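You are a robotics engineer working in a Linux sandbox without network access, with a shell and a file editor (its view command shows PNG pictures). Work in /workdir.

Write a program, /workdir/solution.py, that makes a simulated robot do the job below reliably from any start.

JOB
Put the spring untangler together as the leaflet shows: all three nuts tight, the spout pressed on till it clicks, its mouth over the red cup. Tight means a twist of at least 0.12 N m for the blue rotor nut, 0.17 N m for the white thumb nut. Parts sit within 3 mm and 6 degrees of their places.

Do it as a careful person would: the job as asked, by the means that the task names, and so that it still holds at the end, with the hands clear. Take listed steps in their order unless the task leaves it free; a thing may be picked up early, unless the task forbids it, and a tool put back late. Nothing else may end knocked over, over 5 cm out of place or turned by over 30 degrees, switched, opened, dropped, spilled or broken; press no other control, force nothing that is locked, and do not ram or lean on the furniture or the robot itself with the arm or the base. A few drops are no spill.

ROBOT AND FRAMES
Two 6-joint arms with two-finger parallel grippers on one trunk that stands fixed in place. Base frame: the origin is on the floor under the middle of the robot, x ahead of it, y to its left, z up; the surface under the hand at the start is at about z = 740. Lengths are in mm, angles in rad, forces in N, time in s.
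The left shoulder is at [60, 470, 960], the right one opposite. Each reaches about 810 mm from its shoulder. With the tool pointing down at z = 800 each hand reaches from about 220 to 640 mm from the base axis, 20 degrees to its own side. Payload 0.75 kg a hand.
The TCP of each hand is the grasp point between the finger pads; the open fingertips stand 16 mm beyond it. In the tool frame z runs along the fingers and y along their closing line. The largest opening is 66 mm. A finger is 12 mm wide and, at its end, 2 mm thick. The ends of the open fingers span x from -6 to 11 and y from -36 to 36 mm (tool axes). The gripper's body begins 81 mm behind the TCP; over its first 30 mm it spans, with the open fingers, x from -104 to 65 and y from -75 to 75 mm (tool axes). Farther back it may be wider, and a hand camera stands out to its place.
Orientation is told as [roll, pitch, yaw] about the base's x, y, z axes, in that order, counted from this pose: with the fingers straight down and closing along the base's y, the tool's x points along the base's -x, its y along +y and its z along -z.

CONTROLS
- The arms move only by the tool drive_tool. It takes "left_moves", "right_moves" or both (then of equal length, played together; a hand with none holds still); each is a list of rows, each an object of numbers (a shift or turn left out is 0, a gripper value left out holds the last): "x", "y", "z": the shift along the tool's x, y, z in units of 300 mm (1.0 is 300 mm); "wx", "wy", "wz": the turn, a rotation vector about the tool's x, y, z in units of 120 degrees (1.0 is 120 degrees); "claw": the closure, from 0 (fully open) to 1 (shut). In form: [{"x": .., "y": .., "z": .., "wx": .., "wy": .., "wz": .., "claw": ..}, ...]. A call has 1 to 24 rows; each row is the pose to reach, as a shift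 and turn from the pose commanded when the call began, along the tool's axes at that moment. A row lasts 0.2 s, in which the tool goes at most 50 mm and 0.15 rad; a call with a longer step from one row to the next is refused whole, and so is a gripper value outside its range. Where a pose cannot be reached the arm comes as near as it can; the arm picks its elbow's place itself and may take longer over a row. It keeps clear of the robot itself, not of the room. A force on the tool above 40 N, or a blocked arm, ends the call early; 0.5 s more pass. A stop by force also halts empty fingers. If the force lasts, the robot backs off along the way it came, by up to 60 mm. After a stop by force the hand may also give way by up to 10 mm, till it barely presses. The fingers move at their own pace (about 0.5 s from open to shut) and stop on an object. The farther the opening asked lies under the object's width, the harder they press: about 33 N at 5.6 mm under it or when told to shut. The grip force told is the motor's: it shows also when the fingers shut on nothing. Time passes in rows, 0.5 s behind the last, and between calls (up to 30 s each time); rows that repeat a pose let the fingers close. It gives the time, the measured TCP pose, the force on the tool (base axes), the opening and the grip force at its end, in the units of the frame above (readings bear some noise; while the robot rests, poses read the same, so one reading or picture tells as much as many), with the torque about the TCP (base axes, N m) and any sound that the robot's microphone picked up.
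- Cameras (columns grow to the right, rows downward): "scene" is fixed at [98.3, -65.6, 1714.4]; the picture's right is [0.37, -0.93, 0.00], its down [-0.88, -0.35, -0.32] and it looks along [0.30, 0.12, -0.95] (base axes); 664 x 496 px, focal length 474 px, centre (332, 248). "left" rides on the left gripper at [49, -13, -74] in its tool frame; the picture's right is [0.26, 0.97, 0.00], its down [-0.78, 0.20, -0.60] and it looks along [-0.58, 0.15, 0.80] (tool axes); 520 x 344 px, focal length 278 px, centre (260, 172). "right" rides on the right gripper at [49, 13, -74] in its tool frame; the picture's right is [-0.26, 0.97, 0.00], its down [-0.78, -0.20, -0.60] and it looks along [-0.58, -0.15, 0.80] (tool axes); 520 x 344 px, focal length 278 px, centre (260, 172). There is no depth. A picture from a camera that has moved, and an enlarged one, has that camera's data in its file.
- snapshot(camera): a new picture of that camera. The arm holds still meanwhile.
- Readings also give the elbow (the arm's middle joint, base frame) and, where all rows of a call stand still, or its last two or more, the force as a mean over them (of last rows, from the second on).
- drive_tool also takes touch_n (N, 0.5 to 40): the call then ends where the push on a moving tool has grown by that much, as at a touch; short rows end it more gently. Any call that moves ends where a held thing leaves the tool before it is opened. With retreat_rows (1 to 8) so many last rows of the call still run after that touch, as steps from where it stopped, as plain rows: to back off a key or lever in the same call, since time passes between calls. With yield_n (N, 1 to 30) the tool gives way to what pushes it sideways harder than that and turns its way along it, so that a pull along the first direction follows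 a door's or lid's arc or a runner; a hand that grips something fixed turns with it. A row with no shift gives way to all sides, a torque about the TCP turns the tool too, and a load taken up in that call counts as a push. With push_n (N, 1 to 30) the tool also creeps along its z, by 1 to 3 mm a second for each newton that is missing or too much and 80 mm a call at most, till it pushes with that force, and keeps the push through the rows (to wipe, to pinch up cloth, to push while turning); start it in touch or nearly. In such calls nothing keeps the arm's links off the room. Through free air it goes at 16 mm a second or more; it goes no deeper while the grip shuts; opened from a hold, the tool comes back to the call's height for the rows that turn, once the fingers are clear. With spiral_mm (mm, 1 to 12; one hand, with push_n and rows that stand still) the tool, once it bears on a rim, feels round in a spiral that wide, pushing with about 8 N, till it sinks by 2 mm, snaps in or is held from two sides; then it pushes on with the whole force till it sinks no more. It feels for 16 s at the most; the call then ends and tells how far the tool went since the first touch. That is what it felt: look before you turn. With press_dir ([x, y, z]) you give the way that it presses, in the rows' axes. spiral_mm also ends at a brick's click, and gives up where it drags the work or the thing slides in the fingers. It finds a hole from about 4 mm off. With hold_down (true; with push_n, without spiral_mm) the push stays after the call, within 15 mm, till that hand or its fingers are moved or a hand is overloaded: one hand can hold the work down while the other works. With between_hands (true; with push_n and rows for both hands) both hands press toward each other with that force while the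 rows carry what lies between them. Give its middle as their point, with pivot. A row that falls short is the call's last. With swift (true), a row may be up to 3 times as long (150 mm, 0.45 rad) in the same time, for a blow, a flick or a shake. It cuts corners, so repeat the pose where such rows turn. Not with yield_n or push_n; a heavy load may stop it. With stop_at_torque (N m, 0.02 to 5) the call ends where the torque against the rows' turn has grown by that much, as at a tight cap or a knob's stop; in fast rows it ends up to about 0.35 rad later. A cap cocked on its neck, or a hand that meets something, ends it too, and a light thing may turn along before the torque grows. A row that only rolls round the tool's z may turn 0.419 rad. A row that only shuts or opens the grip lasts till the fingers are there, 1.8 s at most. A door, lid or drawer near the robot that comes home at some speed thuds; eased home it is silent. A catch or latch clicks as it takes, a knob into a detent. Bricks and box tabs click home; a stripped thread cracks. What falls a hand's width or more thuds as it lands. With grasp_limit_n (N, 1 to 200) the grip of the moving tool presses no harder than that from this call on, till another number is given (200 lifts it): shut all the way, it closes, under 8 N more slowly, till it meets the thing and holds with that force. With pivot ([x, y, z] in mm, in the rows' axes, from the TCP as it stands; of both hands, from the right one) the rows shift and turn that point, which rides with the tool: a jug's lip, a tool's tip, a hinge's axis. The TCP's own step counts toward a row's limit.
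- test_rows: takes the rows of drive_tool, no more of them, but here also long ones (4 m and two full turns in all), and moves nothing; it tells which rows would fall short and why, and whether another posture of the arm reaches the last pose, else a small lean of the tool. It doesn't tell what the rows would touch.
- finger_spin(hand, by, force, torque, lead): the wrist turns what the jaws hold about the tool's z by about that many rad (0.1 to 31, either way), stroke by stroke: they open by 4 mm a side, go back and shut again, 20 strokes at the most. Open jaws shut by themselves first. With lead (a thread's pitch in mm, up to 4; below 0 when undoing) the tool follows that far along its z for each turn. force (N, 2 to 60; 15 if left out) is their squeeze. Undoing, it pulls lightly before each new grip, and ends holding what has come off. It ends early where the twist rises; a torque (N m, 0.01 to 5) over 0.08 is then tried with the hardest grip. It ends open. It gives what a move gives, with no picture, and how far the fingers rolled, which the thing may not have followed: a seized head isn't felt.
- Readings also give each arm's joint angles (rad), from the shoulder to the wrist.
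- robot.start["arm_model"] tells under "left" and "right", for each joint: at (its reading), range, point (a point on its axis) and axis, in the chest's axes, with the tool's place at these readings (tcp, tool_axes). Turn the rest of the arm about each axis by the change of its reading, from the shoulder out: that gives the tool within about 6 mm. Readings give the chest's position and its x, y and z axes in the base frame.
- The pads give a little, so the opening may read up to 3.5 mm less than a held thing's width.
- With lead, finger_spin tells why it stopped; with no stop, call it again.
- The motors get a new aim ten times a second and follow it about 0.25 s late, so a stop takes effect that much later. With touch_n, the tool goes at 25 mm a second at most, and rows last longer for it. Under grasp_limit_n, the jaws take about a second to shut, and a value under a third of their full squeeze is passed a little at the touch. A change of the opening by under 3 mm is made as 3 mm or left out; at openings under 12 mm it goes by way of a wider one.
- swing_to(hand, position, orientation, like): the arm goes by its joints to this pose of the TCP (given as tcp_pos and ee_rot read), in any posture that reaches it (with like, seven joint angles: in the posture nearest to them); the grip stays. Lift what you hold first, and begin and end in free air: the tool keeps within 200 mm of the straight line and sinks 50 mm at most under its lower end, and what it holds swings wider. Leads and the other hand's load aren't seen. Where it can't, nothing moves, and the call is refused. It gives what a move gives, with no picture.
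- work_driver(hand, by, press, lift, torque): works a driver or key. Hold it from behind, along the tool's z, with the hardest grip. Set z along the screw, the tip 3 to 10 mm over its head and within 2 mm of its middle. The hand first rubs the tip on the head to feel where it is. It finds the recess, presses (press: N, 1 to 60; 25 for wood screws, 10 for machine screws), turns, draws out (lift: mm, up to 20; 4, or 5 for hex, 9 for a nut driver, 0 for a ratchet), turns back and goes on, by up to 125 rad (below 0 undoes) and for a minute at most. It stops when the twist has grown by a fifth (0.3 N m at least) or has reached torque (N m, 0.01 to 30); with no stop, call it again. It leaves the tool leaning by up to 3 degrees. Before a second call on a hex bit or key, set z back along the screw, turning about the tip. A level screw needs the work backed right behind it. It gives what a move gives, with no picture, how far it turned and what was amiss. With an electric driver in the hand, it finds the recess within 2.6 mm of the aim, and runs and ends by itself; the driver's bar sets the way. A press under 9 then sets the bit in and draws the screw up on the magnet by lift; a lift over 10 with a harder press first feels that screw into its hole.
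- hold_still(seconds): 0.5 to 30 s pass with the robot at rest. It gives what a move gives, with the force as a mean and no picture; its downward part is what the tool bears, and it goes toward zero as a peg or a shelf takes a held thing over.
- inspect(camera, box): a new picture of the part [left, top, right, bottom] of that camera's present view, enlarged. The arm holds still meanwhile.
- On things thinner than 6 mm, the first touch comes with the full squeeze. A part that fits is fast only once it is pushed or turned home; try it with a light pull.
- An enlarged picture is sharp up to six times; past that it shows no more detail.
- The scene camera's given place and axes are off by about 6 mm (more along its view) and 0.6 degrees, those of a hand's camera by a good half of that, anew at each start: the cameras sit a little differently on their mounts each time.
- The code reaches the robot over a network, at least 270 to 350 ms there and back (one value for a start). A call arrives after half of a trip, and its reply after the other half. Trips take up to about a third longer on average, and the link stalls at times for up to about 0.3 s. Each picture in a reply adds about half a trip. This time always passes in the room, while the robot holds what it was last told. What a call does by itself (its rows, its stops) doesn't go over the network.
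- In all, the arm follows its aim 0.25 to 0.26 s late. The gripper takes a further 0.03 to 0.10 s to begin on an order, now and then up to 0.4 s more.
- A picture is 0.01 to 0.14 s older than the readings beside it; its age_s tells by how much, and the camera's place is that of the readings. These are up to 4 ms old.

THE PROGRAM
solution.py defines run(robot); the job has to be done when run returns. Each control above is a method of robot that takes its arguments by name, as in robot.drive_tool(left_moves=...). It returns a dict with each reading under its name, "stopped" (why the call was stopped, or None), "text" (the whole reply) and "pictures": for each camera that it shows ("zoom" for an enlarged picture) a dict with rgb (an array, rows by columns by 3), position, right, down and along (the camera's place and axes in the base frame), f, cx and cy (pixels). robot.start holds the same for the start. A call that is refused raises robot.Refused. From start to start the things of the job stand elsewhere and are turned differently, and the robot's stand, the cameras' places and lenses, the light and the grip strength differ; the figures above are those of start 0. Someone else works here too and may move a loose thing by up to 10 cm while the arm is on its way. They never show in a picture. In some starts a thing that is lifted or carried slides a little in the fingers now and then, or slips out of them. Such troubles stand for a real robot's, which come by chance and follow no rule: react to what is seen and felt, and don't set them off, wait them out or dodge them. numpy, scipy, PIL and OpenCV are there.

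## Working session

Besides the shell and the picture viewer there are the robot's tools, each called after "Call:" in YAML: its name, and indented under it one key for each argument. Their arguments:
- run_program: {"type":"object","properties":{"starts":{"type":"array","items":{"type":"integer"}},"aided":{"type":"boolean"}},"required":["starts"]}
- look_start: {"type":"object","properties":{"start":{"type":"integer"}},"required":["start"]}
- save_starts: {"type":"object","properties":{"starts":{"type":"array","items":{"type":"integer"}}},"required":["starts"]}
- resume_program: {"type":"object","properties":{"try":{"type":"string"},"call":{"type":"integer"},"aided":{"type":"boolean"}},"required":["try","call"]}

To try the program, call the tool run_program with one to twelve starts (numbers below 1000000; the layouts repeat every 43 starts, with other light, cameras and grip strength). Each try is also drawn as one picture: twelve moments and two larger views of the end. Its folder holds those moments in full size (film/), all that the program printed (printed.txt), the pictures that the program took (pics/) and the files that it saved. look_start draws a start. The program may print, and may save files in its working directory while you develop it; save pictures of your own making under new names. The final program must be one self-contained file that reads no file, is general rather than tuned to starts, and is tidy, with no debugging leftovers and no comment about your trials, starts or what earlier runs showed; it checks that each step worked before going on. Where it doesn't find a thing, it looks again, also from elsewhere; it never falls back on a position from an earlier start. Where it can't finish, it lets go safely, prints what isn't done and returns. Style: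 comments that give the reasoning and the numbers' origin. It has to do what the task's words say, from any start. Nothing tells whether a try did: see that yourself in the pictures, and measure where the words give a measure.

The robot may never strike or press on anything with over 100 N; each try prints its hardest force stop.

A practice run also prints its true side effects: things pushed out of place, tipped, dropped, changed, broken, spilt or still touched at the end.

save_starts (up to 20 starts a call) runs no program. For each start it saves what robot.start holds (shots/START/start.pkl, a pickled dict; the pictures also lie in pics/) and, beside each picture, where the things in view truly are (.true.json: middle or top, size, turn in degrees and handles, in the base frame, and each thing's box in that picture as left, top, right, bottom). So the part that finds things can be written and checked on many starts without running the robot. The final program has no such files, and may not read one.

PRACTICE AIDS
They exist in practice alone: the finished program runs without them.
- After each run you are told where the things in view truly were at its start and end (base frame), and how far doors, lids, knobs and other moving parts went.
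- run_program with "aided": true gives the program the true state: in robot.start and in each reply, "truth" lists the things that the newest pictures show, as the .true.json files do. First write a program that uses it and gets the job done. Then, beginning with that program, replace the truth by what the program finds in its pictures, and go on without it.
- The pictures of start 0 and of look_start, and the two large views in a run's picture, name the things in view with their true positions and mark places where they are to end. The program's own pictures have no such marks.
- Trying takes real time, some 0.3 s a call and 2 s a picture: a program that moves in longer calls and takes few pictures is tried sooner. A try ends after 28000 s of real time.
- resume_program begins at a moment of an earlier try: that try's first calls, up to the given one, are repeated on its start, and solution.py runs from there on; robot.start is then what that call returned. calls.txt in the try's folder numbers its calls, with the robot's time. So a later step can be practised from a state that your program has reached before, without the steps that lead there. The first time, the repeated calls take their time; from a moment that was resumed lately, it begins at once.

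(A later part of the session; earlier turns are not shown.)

```bash
cd /workdir && ls && wc -l src/*.py && cat build.sh && cat src/00*.py src/10_geom.py
```

```text
__pycache__
build.sh
dev
pics
runs
shots
solution.py
src
start0
   185 src/10_geom.py
   377 src/20_shapes.py
   147 src/25_parts.py
   304 src/30_vision.py
   298 src/40_arm.py
   146 src/50_room.py
   326 src/60_bench.py
   250 src/65_hands.py
   356 src/70_job.py
  2389 total
#!/bin/bash
# build.sh [exp file]  -> solution.py (with debug hooks when an experiment is given)
cd /workdir; cat src/*.py > solution.py
if [ -n "$1" ]; then cat dev/debug.py "$@" >> solution.py; fi
python3 -m py_compile solution.py && wc -l solution.py
"""Puts the spring untangler together with two soft, inexact arms.

Order, from the leaflet: base, rotor, blue nut, drum, lid, two white nuts, cup, spout, funnel.

The arms' readings are off by degrees and their joints stick, so every part has a measured edge
model that is fitted to the pictures: on the table to grasp it, in the fingers to know how it is
held, and on the base to know where the hand truly is. Lengths are in mm, angles in rad, and a
pose is a 4 x 4 matrix.
"""
from copy import copy
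from functools import lru_cache
from itertools import product

import cv2
import numpy as np
from scipy import ndimage
from scipy.optimize import least_squares
from scipy.spatial import ConvexHull, cKDTree
from scipy.spatial.transform import Rotation

PI, DEG = np.pi, np.pi / 180
UP = np.array([0.0, 0.0, 1.0])
TABLE = 740.0
HANDS = ("left", "right")


class Trouble(Exception):
    """A step can't be carried out as things stand."""


# --------------------------------------------------------------------------------------- poses

def turn(vector):
    return Rotation.from_rotvec(vector).as_matrix()


def turn_of(R):
    return Rotation.from_matrix(R[:3, :3]).as_rotvec()


def rx(a):
    c, s = np.cos(a), np.sin(a)
    return np.array([[1, 0, 0], [0, c, -s], [0, s, c]])


def ry(a):
    c, s = np.cos(a), np.sin(a)
    return np.array([[c, 0, s], [0, 1, 0], [-s, 0, c]])


def rz(a):
    c, s = np.cos(a), np.sin(a)
    return np.array([[c, -s, 0], [s, c, 0], [0, 0, 1]])


def pose(p=(0, 0, 0), R=None):
    T = np.eye(4)
    T[:3, 3] = p
    if R is not None:
        T[:3, :3] = R
    return T


def inv(T):
    return pose(-T[:3, :3].T @ T[:3, 3], T[:3, :3].T)


def apply(T, points):
    return np.asarray(points, float) @ T[:3, :3].T + T[:3, 3]


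def nudge(x):
    """The pose of a six-vector: shift, then rotation vector."""
    return pose(x[:3], turn(x[3:]))


def gap(A, B):
    """The six-vector that leads from A to B, in A's axes."""
    D = inv(A) @ B
    return np.r_[D[:3, 3], turn_of(D)]


def adjoint(T):
    """Takes a six-vector in T's own axes to the axes that T is given in."""
    R, A = T[:3, :3], np.zeros((6, 6))
    A[:3, :3] = A[3:, 3:] = R
    A[:3, 3:] = np.cross(T[:3, 3], R.T).T
    return A


def spread(shift, degrees):
    """Covariance of a six-vector from its standard deviations."""
    return np.diag(np.r_[np.ones(3) * shift, np.ones(3) * degrees * DEG] ** 2)


def flat(x, y, yaw=0.0, z=TABLE):
    return pose((x, y, z), rz(yaw))


def yaw_of(T):
    return np.arctan2(T[1, 0], T[0, 0])


def tilt_of(T):
    return np.arccos(np.clip(T[2, 2], -1, 1))


def wrap(a):
    return (a + PI) % (2 * PI) - PI


def norm(v):
    return float(np.linalg.norm(v))


def unit(v):
    return np.asarray(v, float) / norm(v)


def blend(A, B, t):
    x = gap(A, B)
    return A @ nudge(t * x)


# ---------------------------------------------------------------------------------- kinematics

# Link lengths and the upper arm's crank, from the joint points of robot.start["arm_model"].
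UPPER_ARM, FOREARM, HAND, CRANK = 305.9, 300.0, 200.0, 0.1974
SHOULDER = {"left": np.array([60.0, 470.0, 960.0]), "right": np.array([60.0, -470.0, 960.0])}
MIRROR = {"left": -1, "right": 1}
JOINT_LOW = np.array([-3.05, -1.81, 0.22, -3.05, -1.83, -3.05])
JOINT_HIGH = np.array([3.05, 1.22, 3.10, 3.05, 2.19, 3.05])
DOWN = np.diag([-1.0, 1.0, -1.0])


def forward(hand, q):
    s = MIRROR[hand]
    waist = rz(s * q[0])
    fore = waist @ ry(q[1] + q[2])
    R = fore @ rz(s * q[3]) @ ry(q[4]) @ rz(s * q[5])
    upper = waist @ ry(q[1] + CRANK)
    return pose(SHOULDER[hand] + UPPER_ARM * upper[:, 2] + FOREARM * fore[:, 2] + HAND * R[:, 2], R)


def backward(hand, T, like=None):
    """Joint angles with the elbow up, nearest to `like`; None where the arm is too short."""
    s = MIRROR[hand]
    w = T[:3, 3] - HAND * T[:3, 2] - SHOULDER[hand]
    d = norm(w)
    if not 100 < d < UPPER_ARM + FOREARM - 0.01:
        return None
    heading = np.arctan2(w[1], w[0])
    inner = np.arccos((UPPER_ARM ** 2 + d * d - FOREARM ** 2) / (2 * UPPER_ARM * d))
    q1 = np.arctan2(np.hypot(w[0], w[1]), w[2]) - inner - CRANK
    q2 = np.arccos((d * d - UPPER_ARM ** 2 - FOREARM ** 2) / (2 * UPPER_ARM * FOREARM)) + CRANK
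    M = (rz(heading) @ ry(q1 + q2)).T @ T[:3, :3]
    q3, q4 = np.arctan2(M[1, 2], M[0, 2]), np.arccos(np.clip(M[2, 2], -1, 1))
    q5 = np.arctan2(M[2, 1], -M[2, 0])
    if abs(wrap(s * q3 - (0 if like is None else like[3]))) > PI / 2:
        q3, q4, q5 = wrap(q3 + PI), -q4, wrap(q5 + PI)
    q = np.array([s * heading, q1, q2, s * q3, q4, s * q5])
    if like is not None:
        q[5] = like[5] + wrap(q[5] - like[5])
    return q


def jacobian(hand, q):
    """Shift of the TCP and turn of the tool, in base axes, for each joint."""
    s = MIRROR[hand]
    T, waist = forward(hand, q), rz(s * q[0])
    fore = waist @ ry(q[1] + q[2])
    elbow = SHOULDER[hand] + UPPER_ARM * (waist @ ry(q[1] + CRANK))[:, 2]
    wrist = T[:3, 3] - HAND * T[:3, 2]
    axes = np.array([s * UP, waist[:, 1], waist[:, 1], s * fore[:, 2],
                     (fore @ rz(s * q[3]))[:, 1], s * T[:3, 2]])
    points = np.array([SHOULDER[hand], SHOULDER[hand], elbow, wrist, wrist, wrist])
    return np.vstack([np.cross(axes, T[:3, 3] - points).T, axes.T])


def camera_mount(hand):
    """The hand camera's nominal pose in the tool frame, as the task gives it."""
    s = MIRROR[hand]
    axes = np.array([[-0.2567 * s, 0.9665, 0], [-0.7752, -0.2060 * s, -0.5972],
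                     [-0.5772, -0.1532 * s, 0.8021]])
    return pose((48.9, 12.6 * s, -74.1), Rotation.from_matrix(axes.T).as_matrix())cat: 'src/00*.py': No such file or directory
```

```bash
cd /workdir && cat src/20_shapes.py src/25_parts.py
```

```text
# -------------------------------------------------------------------------------------- shapes

class Shape:
    """A rigid thing: the edges that a picture shows of it, coloured spots, and its solid."""

    def __init__(self):
        self.points, self.tangents = np.zeros((0, 3)), np.zeros((0, 3))
        self.spots, self.spot_normals, self.colours = np.zeros((0, 3)), np.zeros((0, 3)), []
        self.limbs, self.pipes = [], []               # outlines that depend on the viewpoint
        self.cones, self.blocks, self.balls = [], [], []
        self.underside = None                         # a Shape of edges that show from below only

    def edge(self, points, tangents):
        self.points = np.vstack([self.points, points])
        self.tangents = np.vstack([self.tangents, tangents])

    def circle(self, x, y, z, r, first=0.0, last=2 * PI, step=2.0):
        n = max(int(r * (last - first) / step), int(2.5 * (last - first)))
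        a = first + (np.arange(n) + 0.5) / n * (last - first)
        self.edge(np.c_[x + r * np.cos(a), y + r * np.sin(a), z + 0 * a],
                  np.c_[-np.sin(a), np.cos(a), 0 * a])

    def line(self, a, b, step=2.5):
        a, b = np.array(a, float), np.array(b, float)
        n = max(2, int(norm(b - a) / step))
        t = (np.arange(n)[:, None] + 1) / (n + 1)
        self.edge(a + t * (b - a), np.tile(unit(b - a), (n, 1)))

    def cone(self, x, y, z0, z1, r0, r1=None, outline=True, solid=True):
        cone = (x, y, z0, z1, r0, r0 if r1 is None else r1)
        if outline:
            self.limbs.append(cone)
        if solid:
            self.cones.append(cone)

    def hull(self, corners):
        hull = ConvexHull(corners)
        planes = np.unique(hull.equations.round(5), axis=0)
        self.blocks.append((planes[:, :3], -planes[:, 3], hull.points[hull.simplices]))

    def block(self, low, high):
        self.hull(list(product(*zip(low, high))))

    def paint(self, colour, spots, normals=UP):
        spots = np.array(spots, float)
        self.spots = np.vstack([self.spots, spots])
        self.spot_normals = np.vstack([self.spot_normals, np.broadcast_to(normals, spots.shape)])
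        self.colours += [colour] * len(spots)

    def paint_ring(self, colour, x, y, z, r, n, facing=(0, 1)):
        """Spots on a circle; `facing` is their normal's outward and upward part."""
        a = (np.arange(n) + 0.5) * 2 * PI / n
        out = np.c_[np.cos(a), np.sin(a), 0 * a]
        self.paint(colour, [x, y, z] + r * out, facing[0] * out + facing[1] * UP)

    def bottom(self, colour, *radii):
        """A flat underside with circles of these radii on it."""
        self.underside = Shape()
        for r in radii:
            self.underside.circle(0, 0, 0, r, step=min(0.2 * r, 2))
        self.paint_ring(colour, 0, 0, 0, 0.8 * max(radii), 10, (0, -1))

    def edges(self, eye):
        """Edge points and their tangents as seen from `eye`, hidden ones included."""
        shapes = [self, self.underside] if self.underside and eye[2] < 0 else [self]
        P, T = [s.points for s in shapes], [s.tangents for s in shapes]
        for x, y, z0, z1, r0, r1 in self.limbs:
            e = eye - [x, y, z0]
            cosine = (r0 + (r1 - r0) / (z1 - z0) * e[2]) / max(np.hypot(e[0], e[1]), 1e-6)
            if abs(cosine) > 0.95:
                continue
            n = max(2, int(np.hypot(z1 - z0, r1 - r0) / 2.5))
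            t = (np.arange(n)[:, None] + 1) / (n + 1)
            for side in (1, -1):
                a = np.arctan2(e[1], e[0]) + side * np.arccos(cosine)
                out = np.array([np.cos(a), np.sin(a), 0])
                low, high = [x, y, z0] + r0 * out, [x, y, z1] + r1 * out
                P.append(low + t * (high - low))
                T.append(np.tile(unit(high - low), (n, 1)))
        for middle, along, r in self.pipes:
            v = eye - middle
            v -= along * (v * along).sum(1, keepdims=True)
            d = np.maximum(np.linalg.norm(v, axis=1, keepdims=True), r)
            for side in (1, -1):
                P.append(middle + r / d * (r / d * v
                                           + side * np.sqrt(1 - (r / d) ** 2) * np.cross(along, v)))
                T.append(along)
        return np.vstack(P), np.vstack(T)

    def hides(self, P, eye, grow=-0.3):
        """Which of the points the solid, grown by `grow`, covers as seen from `eye`."""
        D = eye - P
        hidden = np.zeros(len(P), bool)
        for normals, limits, _ in self.blocks:
            room, rate = limits + grow - P @ normals.T, D @ normals.T
            t = room / np.where(abs(rate) < 1e-9, 1e-9, rate)
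            hidden |= (np.where(rate <= -1e-9, t, 0).max(1).clip(0)
                       < np.where(rate > -1e-9, t, 1).min(1).clip(None, 1))
        for centre, r in self.balls:
            t = (((centre - P) * D).sum(1) / (D * D).sum(1)).clip(0, 1)
            hidden |= np.linalg.norm(centre - P - t[:, None] * D, axis=1) < r + grow
        rise = np.where(abs(D[:, 2]) < 1e-9, 1e-9, D[:, 2])
        for x, y, z0, z1, r0, r1 in self.cones:
            a, b = (z0 - grow - P[:, 2]) / rise, (z1 + grow - P[:, 2]) / rise
            low, high = np.minimum(a, b).clip(0), np.maximum(a, b).clip(None, 1)
            slope = (r1 - r0) / (z1 - z0)
            r, dr, off = r0 + grow + slope * (P[:, 2] - z0), slope * rise, P[:, :2] - [x, y]
            A = (D[:, :2] ** 2).sum(1) - dr * dr
            B, C = (off * D[:, :2]).sum(1) - r * dr, (off * off).sum(1) - r * r
            nearest = np.clip(-B / np.maximum(A, 1e-9), low, np.maximum(low, high))
            hidden |= (low < high) & (np.min([A * t * t + 2 * B * t + C
                                              for t in (low, nearest, high)], axis=0) < 0)
        return hidden

    def skin(self, step=3.0):
        """Points all over the solid's surface, for keeping clear of it."""
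        out = []
        for x, y, z0, z1, r0, r1 in self.cones or self.limbs:
            rings = [(z0 + t * (z1 - z0), r0 + t * (r1 - r0))
                     for t in np.linspace(0, 1, int((z1 - z0) / step) + 2)]
            if self.cones:
                rings += [(z1, r) for r in np.arange(0, r1, step)]
            for z, r in rings:
                a = np.linspace(0, 2 * PI, int(2 * PI * r / step) + 4)
                out.append(np.c_[x + r * np.cos(a), y + r * np.sin(a), z + 0 * a])
        for a, b, c in (triangle for *_, triangles in self.blocks for triangle in triangles):
            for t in np.linspace(0, 1, int(max(norm(b - a), norm(c - a)) / step) + 2):
                out.append(np.linspace(a + t * (b - a), a + t * (c - a),
                                       int(t * norm(c - b) / step) + 2))
        ways = np.array([unit(v) for v in np.mgrid[-1:2, -1:2, -1:2].reshape(3, -1).T if v.any()])
        out = np.vstack(out + [centre + r * ways for centre, r in self.balls])
        return out[np.unique((out / (0.7 * step)).round(), axis=0, return_index=True)[1]]


# All sizes below were measured by fitting these same edges to close-ups from many sides. A part's
# origin is the middle of its underside, and z points up as it sits in the finished untangler.
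RING_TOP, DISC_TOP, COLLAR_TOP, SHAFT_TIP, ROD_TIP = 72.0, 76.2, 80.2, 109.6, 166.0
ROD_Y, DISH_X, DISH_FLOOR, DISH_TOP = 52.0, 92.0, 72.0, 78.0
ROTOR_HEIGHT, DRUM_HEIGHT, LID_THICK = 16.0, 70.0, 8.0
SOCKET_X, SOCKET_TOP, SPIGOT_X, SPIGOT_TOP = -18.0, 22.0, 24.0, 20.0
SPOUT_RISE, SPOUT_SPAN, SPOUT_COLLAR, FUNNEL_SUNK = 33.0, 67.0, 15.7, 17.0
PLATE = np.array([(-58, -62), (126, -62), (126, 62), (-58, 62)], float)


def base_shape():
    """Origin on the table under the shaft; x points to the cup's dish."""
    s = Shape()
    for a, b in zip(PLATE, np.roll(PLATE, 1, 0)):
        s.line((*a, 10), (*b, 10), step=4)
    s.block((-58, -62, 0), (126, 62, 10))
    s.paint("grey", [(x, y, 10) for x in range(-48, 120, 24) for y in (-52, -26, 26, 52)])
    s.cone(0, 0, 10, 66, 41.9)                                                     # motor
    s.circle(0, 0, 11, 41.8, step=4)
    s.paint_ring("blue", 0, 0, 22, 41.7, 16, (1, 0))
    s.cone(0, 0, 66, RING_TOP, 47, outline=False)
    s.circle(0, 0, 66, 47, step=4)
    s.circle(0, 0, RING_TOP, 47, step=3)
    s.cone(0, 0, 70, DISC_TOP, 36, outline=False)
    s.circle(0, 0, DISC_TOP, 36, step=3)
    s.paint_ring("grey", 0, 0, DISC_TOP, 26, 12)
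    s.block((-10, -61, 65), (10, 61, 71.4))                                        # the rods' ears
    for side in (1, -1):
        corners = [(x, side * y, 71.4) for x, y in ((-10, 47), (-10, 61), (10, 61), (10, 47))]
        for a, b in zip(corners, corners[1:]):
            s.line(a, b)
        s.cone(0, side * ROD_Y, RING_TOP, ROD_TIP - 1, 2.8)
        s.circle(0, side * ROD_Y, ROD_TIP, 2)
    s.cone(0, 0, 75, COLLAR_TOP, 7, outline=False)                                 # shaft
    s.circle(0, 0, COLLAR_TOP, 7)
    s.cone(0, 0, COLLAR_TOP, 95.4, 3.9)
    s.cone(0, 0, 95.4, SHAFT_TIP - 1, 2.8)
    s.circle(0, 0, SHAFT_TIP, 2)
    s.cone(DISH_X, 0, 10, 66, 11.9)                                                # dish
    s.cone(DISH_X, 0, 66, DISH_TOP, 28.5)
    s.circle(DISH_X, 0, 66, 28.5, step=3)
    s.circle(DISH_X, 0, DISH_TOP + 0.4, 28.5, step=3)
    s.circle(DISH_X, 0, DISH_TOP - 0.4, 24.7, step=3)
    s.paint_ring("grey", DISH_X, 0, DISH_TOP, 14, 6)
    return s


def rotor_shape():
    s = Shape()
    s.cone(0, 0, 0, 4, 29, outline=False)
    s.circle(0, 0, 4, 29)
    s.cone(0, 0, 4, ROTOR_HEIGHT, 9)
    s.circle(0, 0, ROTOR_HEIGHT, 9, step=1)
    s.circle(0, 0, ROTOR_HEIGHT, 4.15, step=1)
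    s.block((-28, -1.5, 0), (28, 1.5, 14))
    s.block((-1.5, -28, 0), (1.5, 28, 14))
    for k in range(4):
        for side in (1.5, -1.5):
            s.line(rz(k * PI / 2) @ (10, side, 14), rz(k * PI / 2) @ (28, side, 14))
    s.paint_ring("orange", 0, 0, 4, 24, 16)
    s.paint_ring("orange", 0, 0, ROTOR_HEIGHT, 6.5, 6)
    s.bottom("orange", 29, 4.15)
    return s


def nut_shape(colour, r, height, boss):
    s = Shape()
    s.cone(0, 0, 0, 5.6, boss, outline=False)
    s.cone(0, 0, 5.6, height, r)
    s.circle(0, 0, height, r, step=1)
    s.circle(0, 0, 5.6, r)
    s.circle(0, 0, height, 3.05, step=0.6)
    s.paint_ring(colour, 0, 0, height, r - 2.5, 12)
    s.paint_ring(colour, 0, 0, height, 5.5, 6)
    s.paint_ring(colour, 0, 0, 10, r, 10, (1, 0))
    s.paint("dark", [(0, 0, height), (0, 0, 0)], [UP, -UP])
    s.bottom(colour, boss, 3.05)
    return s


def drum_shape():
    s = Shape()
    s.cone(0, 0, 0, DRUM_HEIGHT, 40, solid=False)              # one sees through it
    for z, r in product((0, DRUM_HEIGHT), (37, 40)):
        s.circle(0, 0, z, r, step=2.5)
    for z in (15, 35, 55):
        s.paint_ring("glass", 0, 0, z, 40, 14, (1, 0))
    return s


def lid_shape():
    """The spigot for the spout lies toward +x, the funnel's socket toward -x."""
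    s, big, small = Shape(), 43.0, 9.1
    a = np.arcsin((big - small) / ROD_Y)
    for half in (0, PI):
        s.circle(0, 0, LID_THICK, big, half - a, half + a)
        s.circle(0, ROD_Y * np.cos(half), LID_THICK, small, half + a, half + PI - a)
        s.circle(0, ROD_Y * np.cos(half), LID_THICK, 3.85, step=0.8)
        for side in (1, -1):
            s.line(rz(half) @ (side * big * np.cos(a), big * np.sin(a), LID_THICK),
                   rz(half) @ (side * small * np.cos(a), ROD_Y + small * np.sin(a), LID_THICK))
    s.underside = Shape()
    s.underside.edge(s.points * (1, 1, 0), s.tangents)
    s.underside.circle(SOCKET_X, 0, 0, 9.35)
    s.underside.circle(SPIGOT_X, 0, 0, 4.75, step=1)
    for t in np.linspace(-1, 1, 17):
        s.cone(0, t * ROD_Y, 0, LID_THICK, big - (big - small) * abs(t), outline=False)
    s.cone(SOCKET_X, 0, LID_THICK, SOCKET_TOP, 12.4, outline=False)
    s.circle(SOCKET_X, 0, SOCKET_TOP, 12.4)
    s.circle(SOCKET_X, 0, SOCKET_TOP, 9.35)
    s.cone(SPIGOT_X, 0, LID_THICK, SPIGOT_TOP - 1, 7.9)
    s.circle(SPIGOT_X, 0, SPIGOT_TOP, 7.0, step=1)
    s.circle(SPIGOT_X, 0, SPIGOT_TOP, 4.75, step=1)
    s.paint("dark", [(x * k, y, LID_THICK) for k in (1, -1) for x, y in
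                     ((3, 0), (36, 12), (36, -12), (24, 28), (24, -28), (8, 24), (8, -24),
                      (10, 44), (10, -44))])
    s.paint_ring("grey", SPIGOT_X, 0, SPIGOT_TOP, 6.2, 6)
    s.paint_ring("dark", 0, 0, 0, 34, 10, (0, -1))
    return s


def cup_shape():
    s = Shape()
    s.cone(0, 0, 0, 48, 24)
    s.circle(0, 0, 48, 24, step=1.5)
    s.circle(0, 0, 48, 21.8, step=1.5)
    s.circle(0, 0, 0, 24)
    s.paint_ring("red", 0, 0, 48, 19, 12)
    for z in (8, 36):
        s.paint_ring("red", 0, 0, z, 24, 12, (1, 0))
    s.paint_ring("red", 0, 0, 0, 16, 10, (0, -1))
    return s


def funnel_shape():
    s = Shape()
    s.cone(0, 0, 0, 13, 8)
    s.cone(0, 0, 13, 42, 9, 28)
    s.cone(0, 0, 42, 52, 28)
    s.circle(0, 0, 52, 28, step=1.5)
    s.circle(0, 0, 52, 25.8, step=1.5)
    s.circle(0, 0, 42, 28)
    s.paint_ring("yellow", 0, 0, 52, 23, 14)
    s.paint_ring("yellow", 0, 0, 52, 12, 6)
    for z, r in ((6, 8), (20, 13.6), (34, 22.8), (46, 28)):
        s.paint_ring("yellow", 0, 0, z, r, 10, (1, -0.6 * (13 < z < 42)))
    s.bottom("yellow", 7.7, 5.5)
    return s


def spout_shape():
    """Origin in the mouth of the collar that goes on the lid; x points to the outlet."""
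    s, r, inner, outer, mouth = Shape(), 7.9, 10.0, 16.0, -8.0
    path = [((0, 0, z), UP) for z in np.linspace(SPOUT_COLLAR + 1.5, SPOUT_RISE - inner, 3)]
    path += [((inner * (1 - np.cos(a)), 0, SPOUT_RISE - inner * (1 - np.sin(a))),
              (np.sin(a), 0, np.cos(a))) for a in np.linspace(0, PI / 2, 9)[1:-1]]
    path += [((x, 0, SPOUT_RISE), (1, 0, 0)) for x in np.linspace(inner, SPOUT_SPAN - outer, 18)]
    path += [((SPOUT_SPAN - outer * (1 - np.sin(a)), 0, SPOUT_RISE - outer * (1 - np.cos(a))),
              (np.cos(a), 0, -np.sin(a))) for a in np.linspace(0, PI / 2, 11)[1:-1]]
    middle, along = (np.array(v, float) for v in zip(*path))
    s.pipes.append((middle, along, r))
    s.balls += [(centre, r - 0.2) for centre in middle]
    s.cone(0, 0, 0, SPOUT_COLLAR, 11)
    s.cone(SPOUT_SPAN, 0, mouth, SPOUT_RISE - outer, r)
    s.circle(0, 0, 0, 11, step=1.5)
    s.circle(0, 0, SPOUT_COLLAR, 11, step=1.5)
    s.circle(SPOUT_SPAN, 0, mouth, r, step=1.5)
    inside = [*middle[::2], *[(SPOUT_SPAN, 0, z) for z in (-3, 2, 7, 12)],
              *[(x, 0, z) for x in (-6, 0, 6) for z in (4, 11)]]
    s.paint("white", inside, (0, 0, 0))                       # no normal: seen from any side
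    return s


def board_shape():
    """The wooden peg board: no part of the job, but parts may lie on or against it."""
    s, corners = Shape(), np.array([(-49, -62), (49, -62), (49, 62), (-49, 62)])
    for a, b in zip(corners, np.roll(corners, 1, 0)):
        s.line((*a, 12), (*b, 12))
    s.block((-49, -62, 0), (49, 62, 12))
    for x, y, low, top, r in ((-10.8, 28.3, 12, 26, 4.7), (-31, -40, 12, 25.6, 11),
                              (-31, -40, 25.6, 38, 6.5), (36.2, -41.4, 12, 20.5, 10.3)):
        s.cone(x, y, low, top, r, outline=False)
        s.circle(x, y, top, r, step=2.5)
    s.paint("wood", [(x, y, 12) for x in range(-40, 41, 20) for y in range(-52, 53, 26)])
    return s


SHAPES = {"base": base_shape(), "board": board_shape(), "rotor": rotor_shape(),
          "drum": drum_shape(), "lid": lid_shape(), "cup": cup_shape(), "funnel": funnel_shape(),
          "spout": spout_shape(), "blue nut": nut_shape("blue", 11.5, 14, 7.2),
          "white nut": nut_shape("white", 12.1, 15, 7.6)}


@lru_cache(maxsize=None)
def skin(name):
    if name == "drum":                                # its edge model has no solid
        return np.vstack([SHAPES[name].skin(2.5) * (k, k, 1) for k in (1, 37 / 40)])
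    return SHAPES[name].skin(2.5)


def size_of(name):
    return np.ptp(skin(name), axis=0).max() / 2


def colour_of(name):
    colours = SHAPES[name].colours
    return max(colours, key=colours.count)


def middle_of(name, T):
    points = skin(name)
    return apply(T, (points.min(0) + points.max(0)) / 2)


FINGER_TIP, PAD_X, WIDEST = 16.0, 3.4, 66.0


@lru_cache(maxsize=None)
def fingers_shape(opening):
    """Both fingers in the tool frame: wedges whose middle lies PAD_X off the wrist's axis."""
    s = Shape()
    for side in (1, -1):
        def corner(back, across, outer):
            half, y = ((5.0 + 0.21 * back, min(1.8 + 0.43 * back, 26)) if outer
                       else (4.6 + 0.35 * back, 0.095 * back))
            return PAD_X + across * min(half, 28), side * (opening / 2 + y), FINGER_TIP - back
        s.hull([corner(*c) for c in product((0, 56, 67, 92), (1, -1), (0, 1))])
        s.line(corner(0.1, 1, 0), corner(0.4, -1, 0), step=1.5)
        s.line(corner(1, 1, 1), corner(33, 1, 1), step=1.5)
        s.line(corner(1, -1, 0), corner(30, -1, 0), step=1.5)
    return s


def hand_shape():
    """The gripper behind the fingers: rail, camera, the block opposite it, and the wrist."""
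    s = Shape()
    s.block((-25, -76, -112), (28, 76, -76))
    s.block((25, -28, -105), (66, 28, -67))
    s.block((-114, -28, -150), (-25, 28, -100))
    s.block((-40, -42, -240), (40, 42, -112))
    return s


# ------------------------------------------------------------------------------ parts and holds

class Hold:
    """A way to grip a part: the tool's pose in the part's frame, and the width between the pads."""

    def __init__(self, contact, closing, approach, width, beyond=6.0, pad=PAD_X, fits=True, cost=0.0):
        R = np.array([np.cross(closing, approach), closing, approach]).T
        self.G = pose(contact - R @ (pad, 0, FINGER_TIP - beyond), R)
        self.width, self.fits, self.cost = width, fits, cost          # fits: good for assembling
        self.opening = min(width + 13, WIDEST)

    def slid(self, G):
        """This hold as it has really turned out."""
        hold = copy(self)
        hold.G = G
        return hold


def fan(contact, closing, approach, width, leans, both=False, **details):
    """Holds that lean about the closing line, so that the pads stay flat on the part."""
    closings = [np.array(closing, float)] + both * [-np.array(closing, float)]
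    return [Hold(np.array(contact, float), c, turn(np.multiply(closing, lean * DEG)) @ approach,
                 width, **details) for c in closings for lean in leans]


def make_holds():
    x, y, down = np.eye(3)[0], np.eye(3)[1], -UP
    upright = (0, 15, -15, 30, -30, 42, -42, 52, -52)
    fallen = (70, -70, 90, -90, 110, -110, 135, -135, 160, -160, 180)
    holds = {
        "rotor": fan((20, 0, 11.5), y, down, 3, upright[:7], beyond=5),
        "drum": fan((0, 38.5, 62), y, down, 3, upright, True, beyond=7),
        "lid": [h for a in np.arange(12) * PI / 6
                for h in fan((SOCKET_X, 0, 17), rz(a) @ y, down, 24.8, upright[:7], beyond=5.5)],
        "cup": fan((0, 0, 36), y, down, 48, upright),
        "funnel": fan((0, 0, 47), y, down, 56, upright),
        "spout": fan((3, 0, 23.5), y, down, 15.8, (0, 12, -12), True),
        "base": [h for a in np.arange(24) * PI / 12
                 for h in fan((DISH_X, 0, 72), rz(a) @ y, down, 57, upright)]}
    for side in (1, -1):
        holds["base"] += fan((0, side * 56, 69), side * x, down, 20, (-22, -32, -42), True, cost=1)
        for along in (30, 38, 46):
            holds["spout"] += fan((along, 0, SPOUT_RISE), UP, side * y, 15.8, upright, True,
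                                  beyond=4.5, fits=False)
        for leg, width in (((SPOUT_SPAN, 0, 3), 15.8), ((0, 0, 8), 22)):
            holds["spout"] += fan(leg, x, side * y, width, upright, True, beyond=4.5, fits=False,
                                  cost=0.5)
    for name, width in (("blue nut", 23), ("white nut", 24.4)):
        # To be spun, a nut has to sit on the wrist's axis.
        holds[name] = fan((0, 0, 10), y, down, width, (0,), pad=0)
        holds[name] += fan((0, 0, 10), y, down, width, upright[1:] + fallen, fits=False)
    return holds


HOLDS = make_holds()
ROUND = [pose(R=rz(a)) for a in np.arange(24) * PI / 12]
# Turns about its own axis that leave a part looking the same.
SAME = {"rotor": ROUND[::6], "lid": ROUND[:1], "spout": ROUND[:1], "base": ROUND[:1]}


class Part:
    """`place` is its pose on the base, `entry` how far above that it meets what it goes on."""

    def __init__(self, name, place=(0, 0, 0), entry=0.0):
        self.name, self.shape = name, SHAPES[name]
        self.place, self.entry = pose(place), entry
        self.T, self.fitted = None, False             # T: where it lies; None while not known
        self.hold = None                              # the last one it was taken with
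        self.height, self.tight = 0.0, False          # of a nut on its thread
        self.same = SAME.get(name, ROUND)
        self.turns = ROUND if name == "rotor" else self.same          # that it may be fitted with


def make_parts():
    """In the leaflet's order."""
    hub, lid = COLLAR_TOP + ROTOR_HEIGHT, RING_TOP + DRUM_HEIGHT
    top = lid + LID_THICK
    return [Part("rotor", (0, 0, COLLAR_TOP), SHAFT_TIP - COLLAR_TOP),
            Part("blue nut", (0, 0, hub), SHAFT_TIP - hub),
            Part("drum", (0, 0, RING_TOP), DISC_TOP - RING_TOP),
            Part("lid", (0, 0, lid), ROD_TIP - lid),
            Part("white nut", (0, ROD_Y, top), ROD_TIP - top),
            Part("white nut", (0, -ROD_Y, top), ROD_TIP - top),
            Part("cup", (DISH_X, 0, DISH_FLOOR), DISH_TOP - DISH_FLOOR),
            Part("spout", (SPIGOT_X, 0, top), SPIGOT_TOP - LID_THICK),
            Part("funnel", (SOCKET_X, 0, lid + SOCKET_TOP - FUNNEL_SUNK), FUNNEL_SUNK)]


# Thin plastic is held gently, in N.
GRIP_LIMIT = {"cup": 12, "funnel": 12}


def laid(name, R):
    """The pose in which a thing in this attitude touches the table, centred on the origin."""
    points = skin(name) @ R[:3, :3].T
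    low, high = points.min(0), points.max(0)
    return pose(-np.r_[(low + high)[:2] / 2, low[2]], R[:3, :3])


def make_rests():
    """The attitudes in which each thing can lie on the table, the usual one first."""
    side, over = ry(PI / 2), rx(PI)
    # On its side the funnel rests on its band and the tip of its stem, the spout on its collar.
    rests = {"blue nut": [side, over], "white nut": [side, over], "cup": [side, over],
             "rotor": [over], "lid": [over], "drum": [side], "base": [], "board": [],
             "funnel": [ry(np.arctan2(42, 20)), over]}
    rests = {name: [np.eye(3)] + more for name, more in rests.items()}
    rests["spout"] = [ry(2.5 * DEG) @ rx(side * 90 * DEG) for side in (1, -1)]
    return {name: [laid(name, R) for R in rests[name]] for name in rests}


RESTS = make_rests()


def levelled(name, T):
    """T set exactly to a resting attitude, if it is within 4 degrees of one."""
    middle = skin(name).mean(0)
    for rest in RESTS[name] if name != "spout" else []:
        up = T[:3, :3] @ rest[2, :3]
        if name not in SAME:                          # a round thing rests at any turn
            up = T[:3, :3] @ np.r_[unit(T[2, :2] + 1e-9) * norm(rest[2, :2]), rest[2, 2]]
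        if up[2] > np.cos(4 * DEG):
            R = turn(np.cross(up, UP)) @ T[:3, :3]
            return pose(apply(T, middle) - R @ middle, R)
    return T


def spinless(part, cov):
    """Takes the freedom to turn about its own axis from a round thing: no picture shows it."""
    if part.name in SAME:
        return cov
    keep = np.diag([1, 1, 1, 1, 1, 0.0])
    return keep @ cov @ keep + spread(0.01, 0.01)


def resting(part, T, shift, height=0.8, tilt=0.5):
    """Uncertainty of a thing that lies on the table and may be `shift` mm off."""
    if part.name == "spout":                          # it lies at any angle, propped on other things
        height, tilt = max(height, 0.5 + 0.5 * shift), max(tilt, 1 + shift)
    return spinless(part, seen_from(pose(middle_of(part.name, T)), T, (shift, shift, height),
                                    (tilt, tilt, 1.5 * shift)))


def convincing(name, found):
    return found.count >= 20 and found.edges > 0.45 and (found.paint > 0.45 or name == "drum")
```

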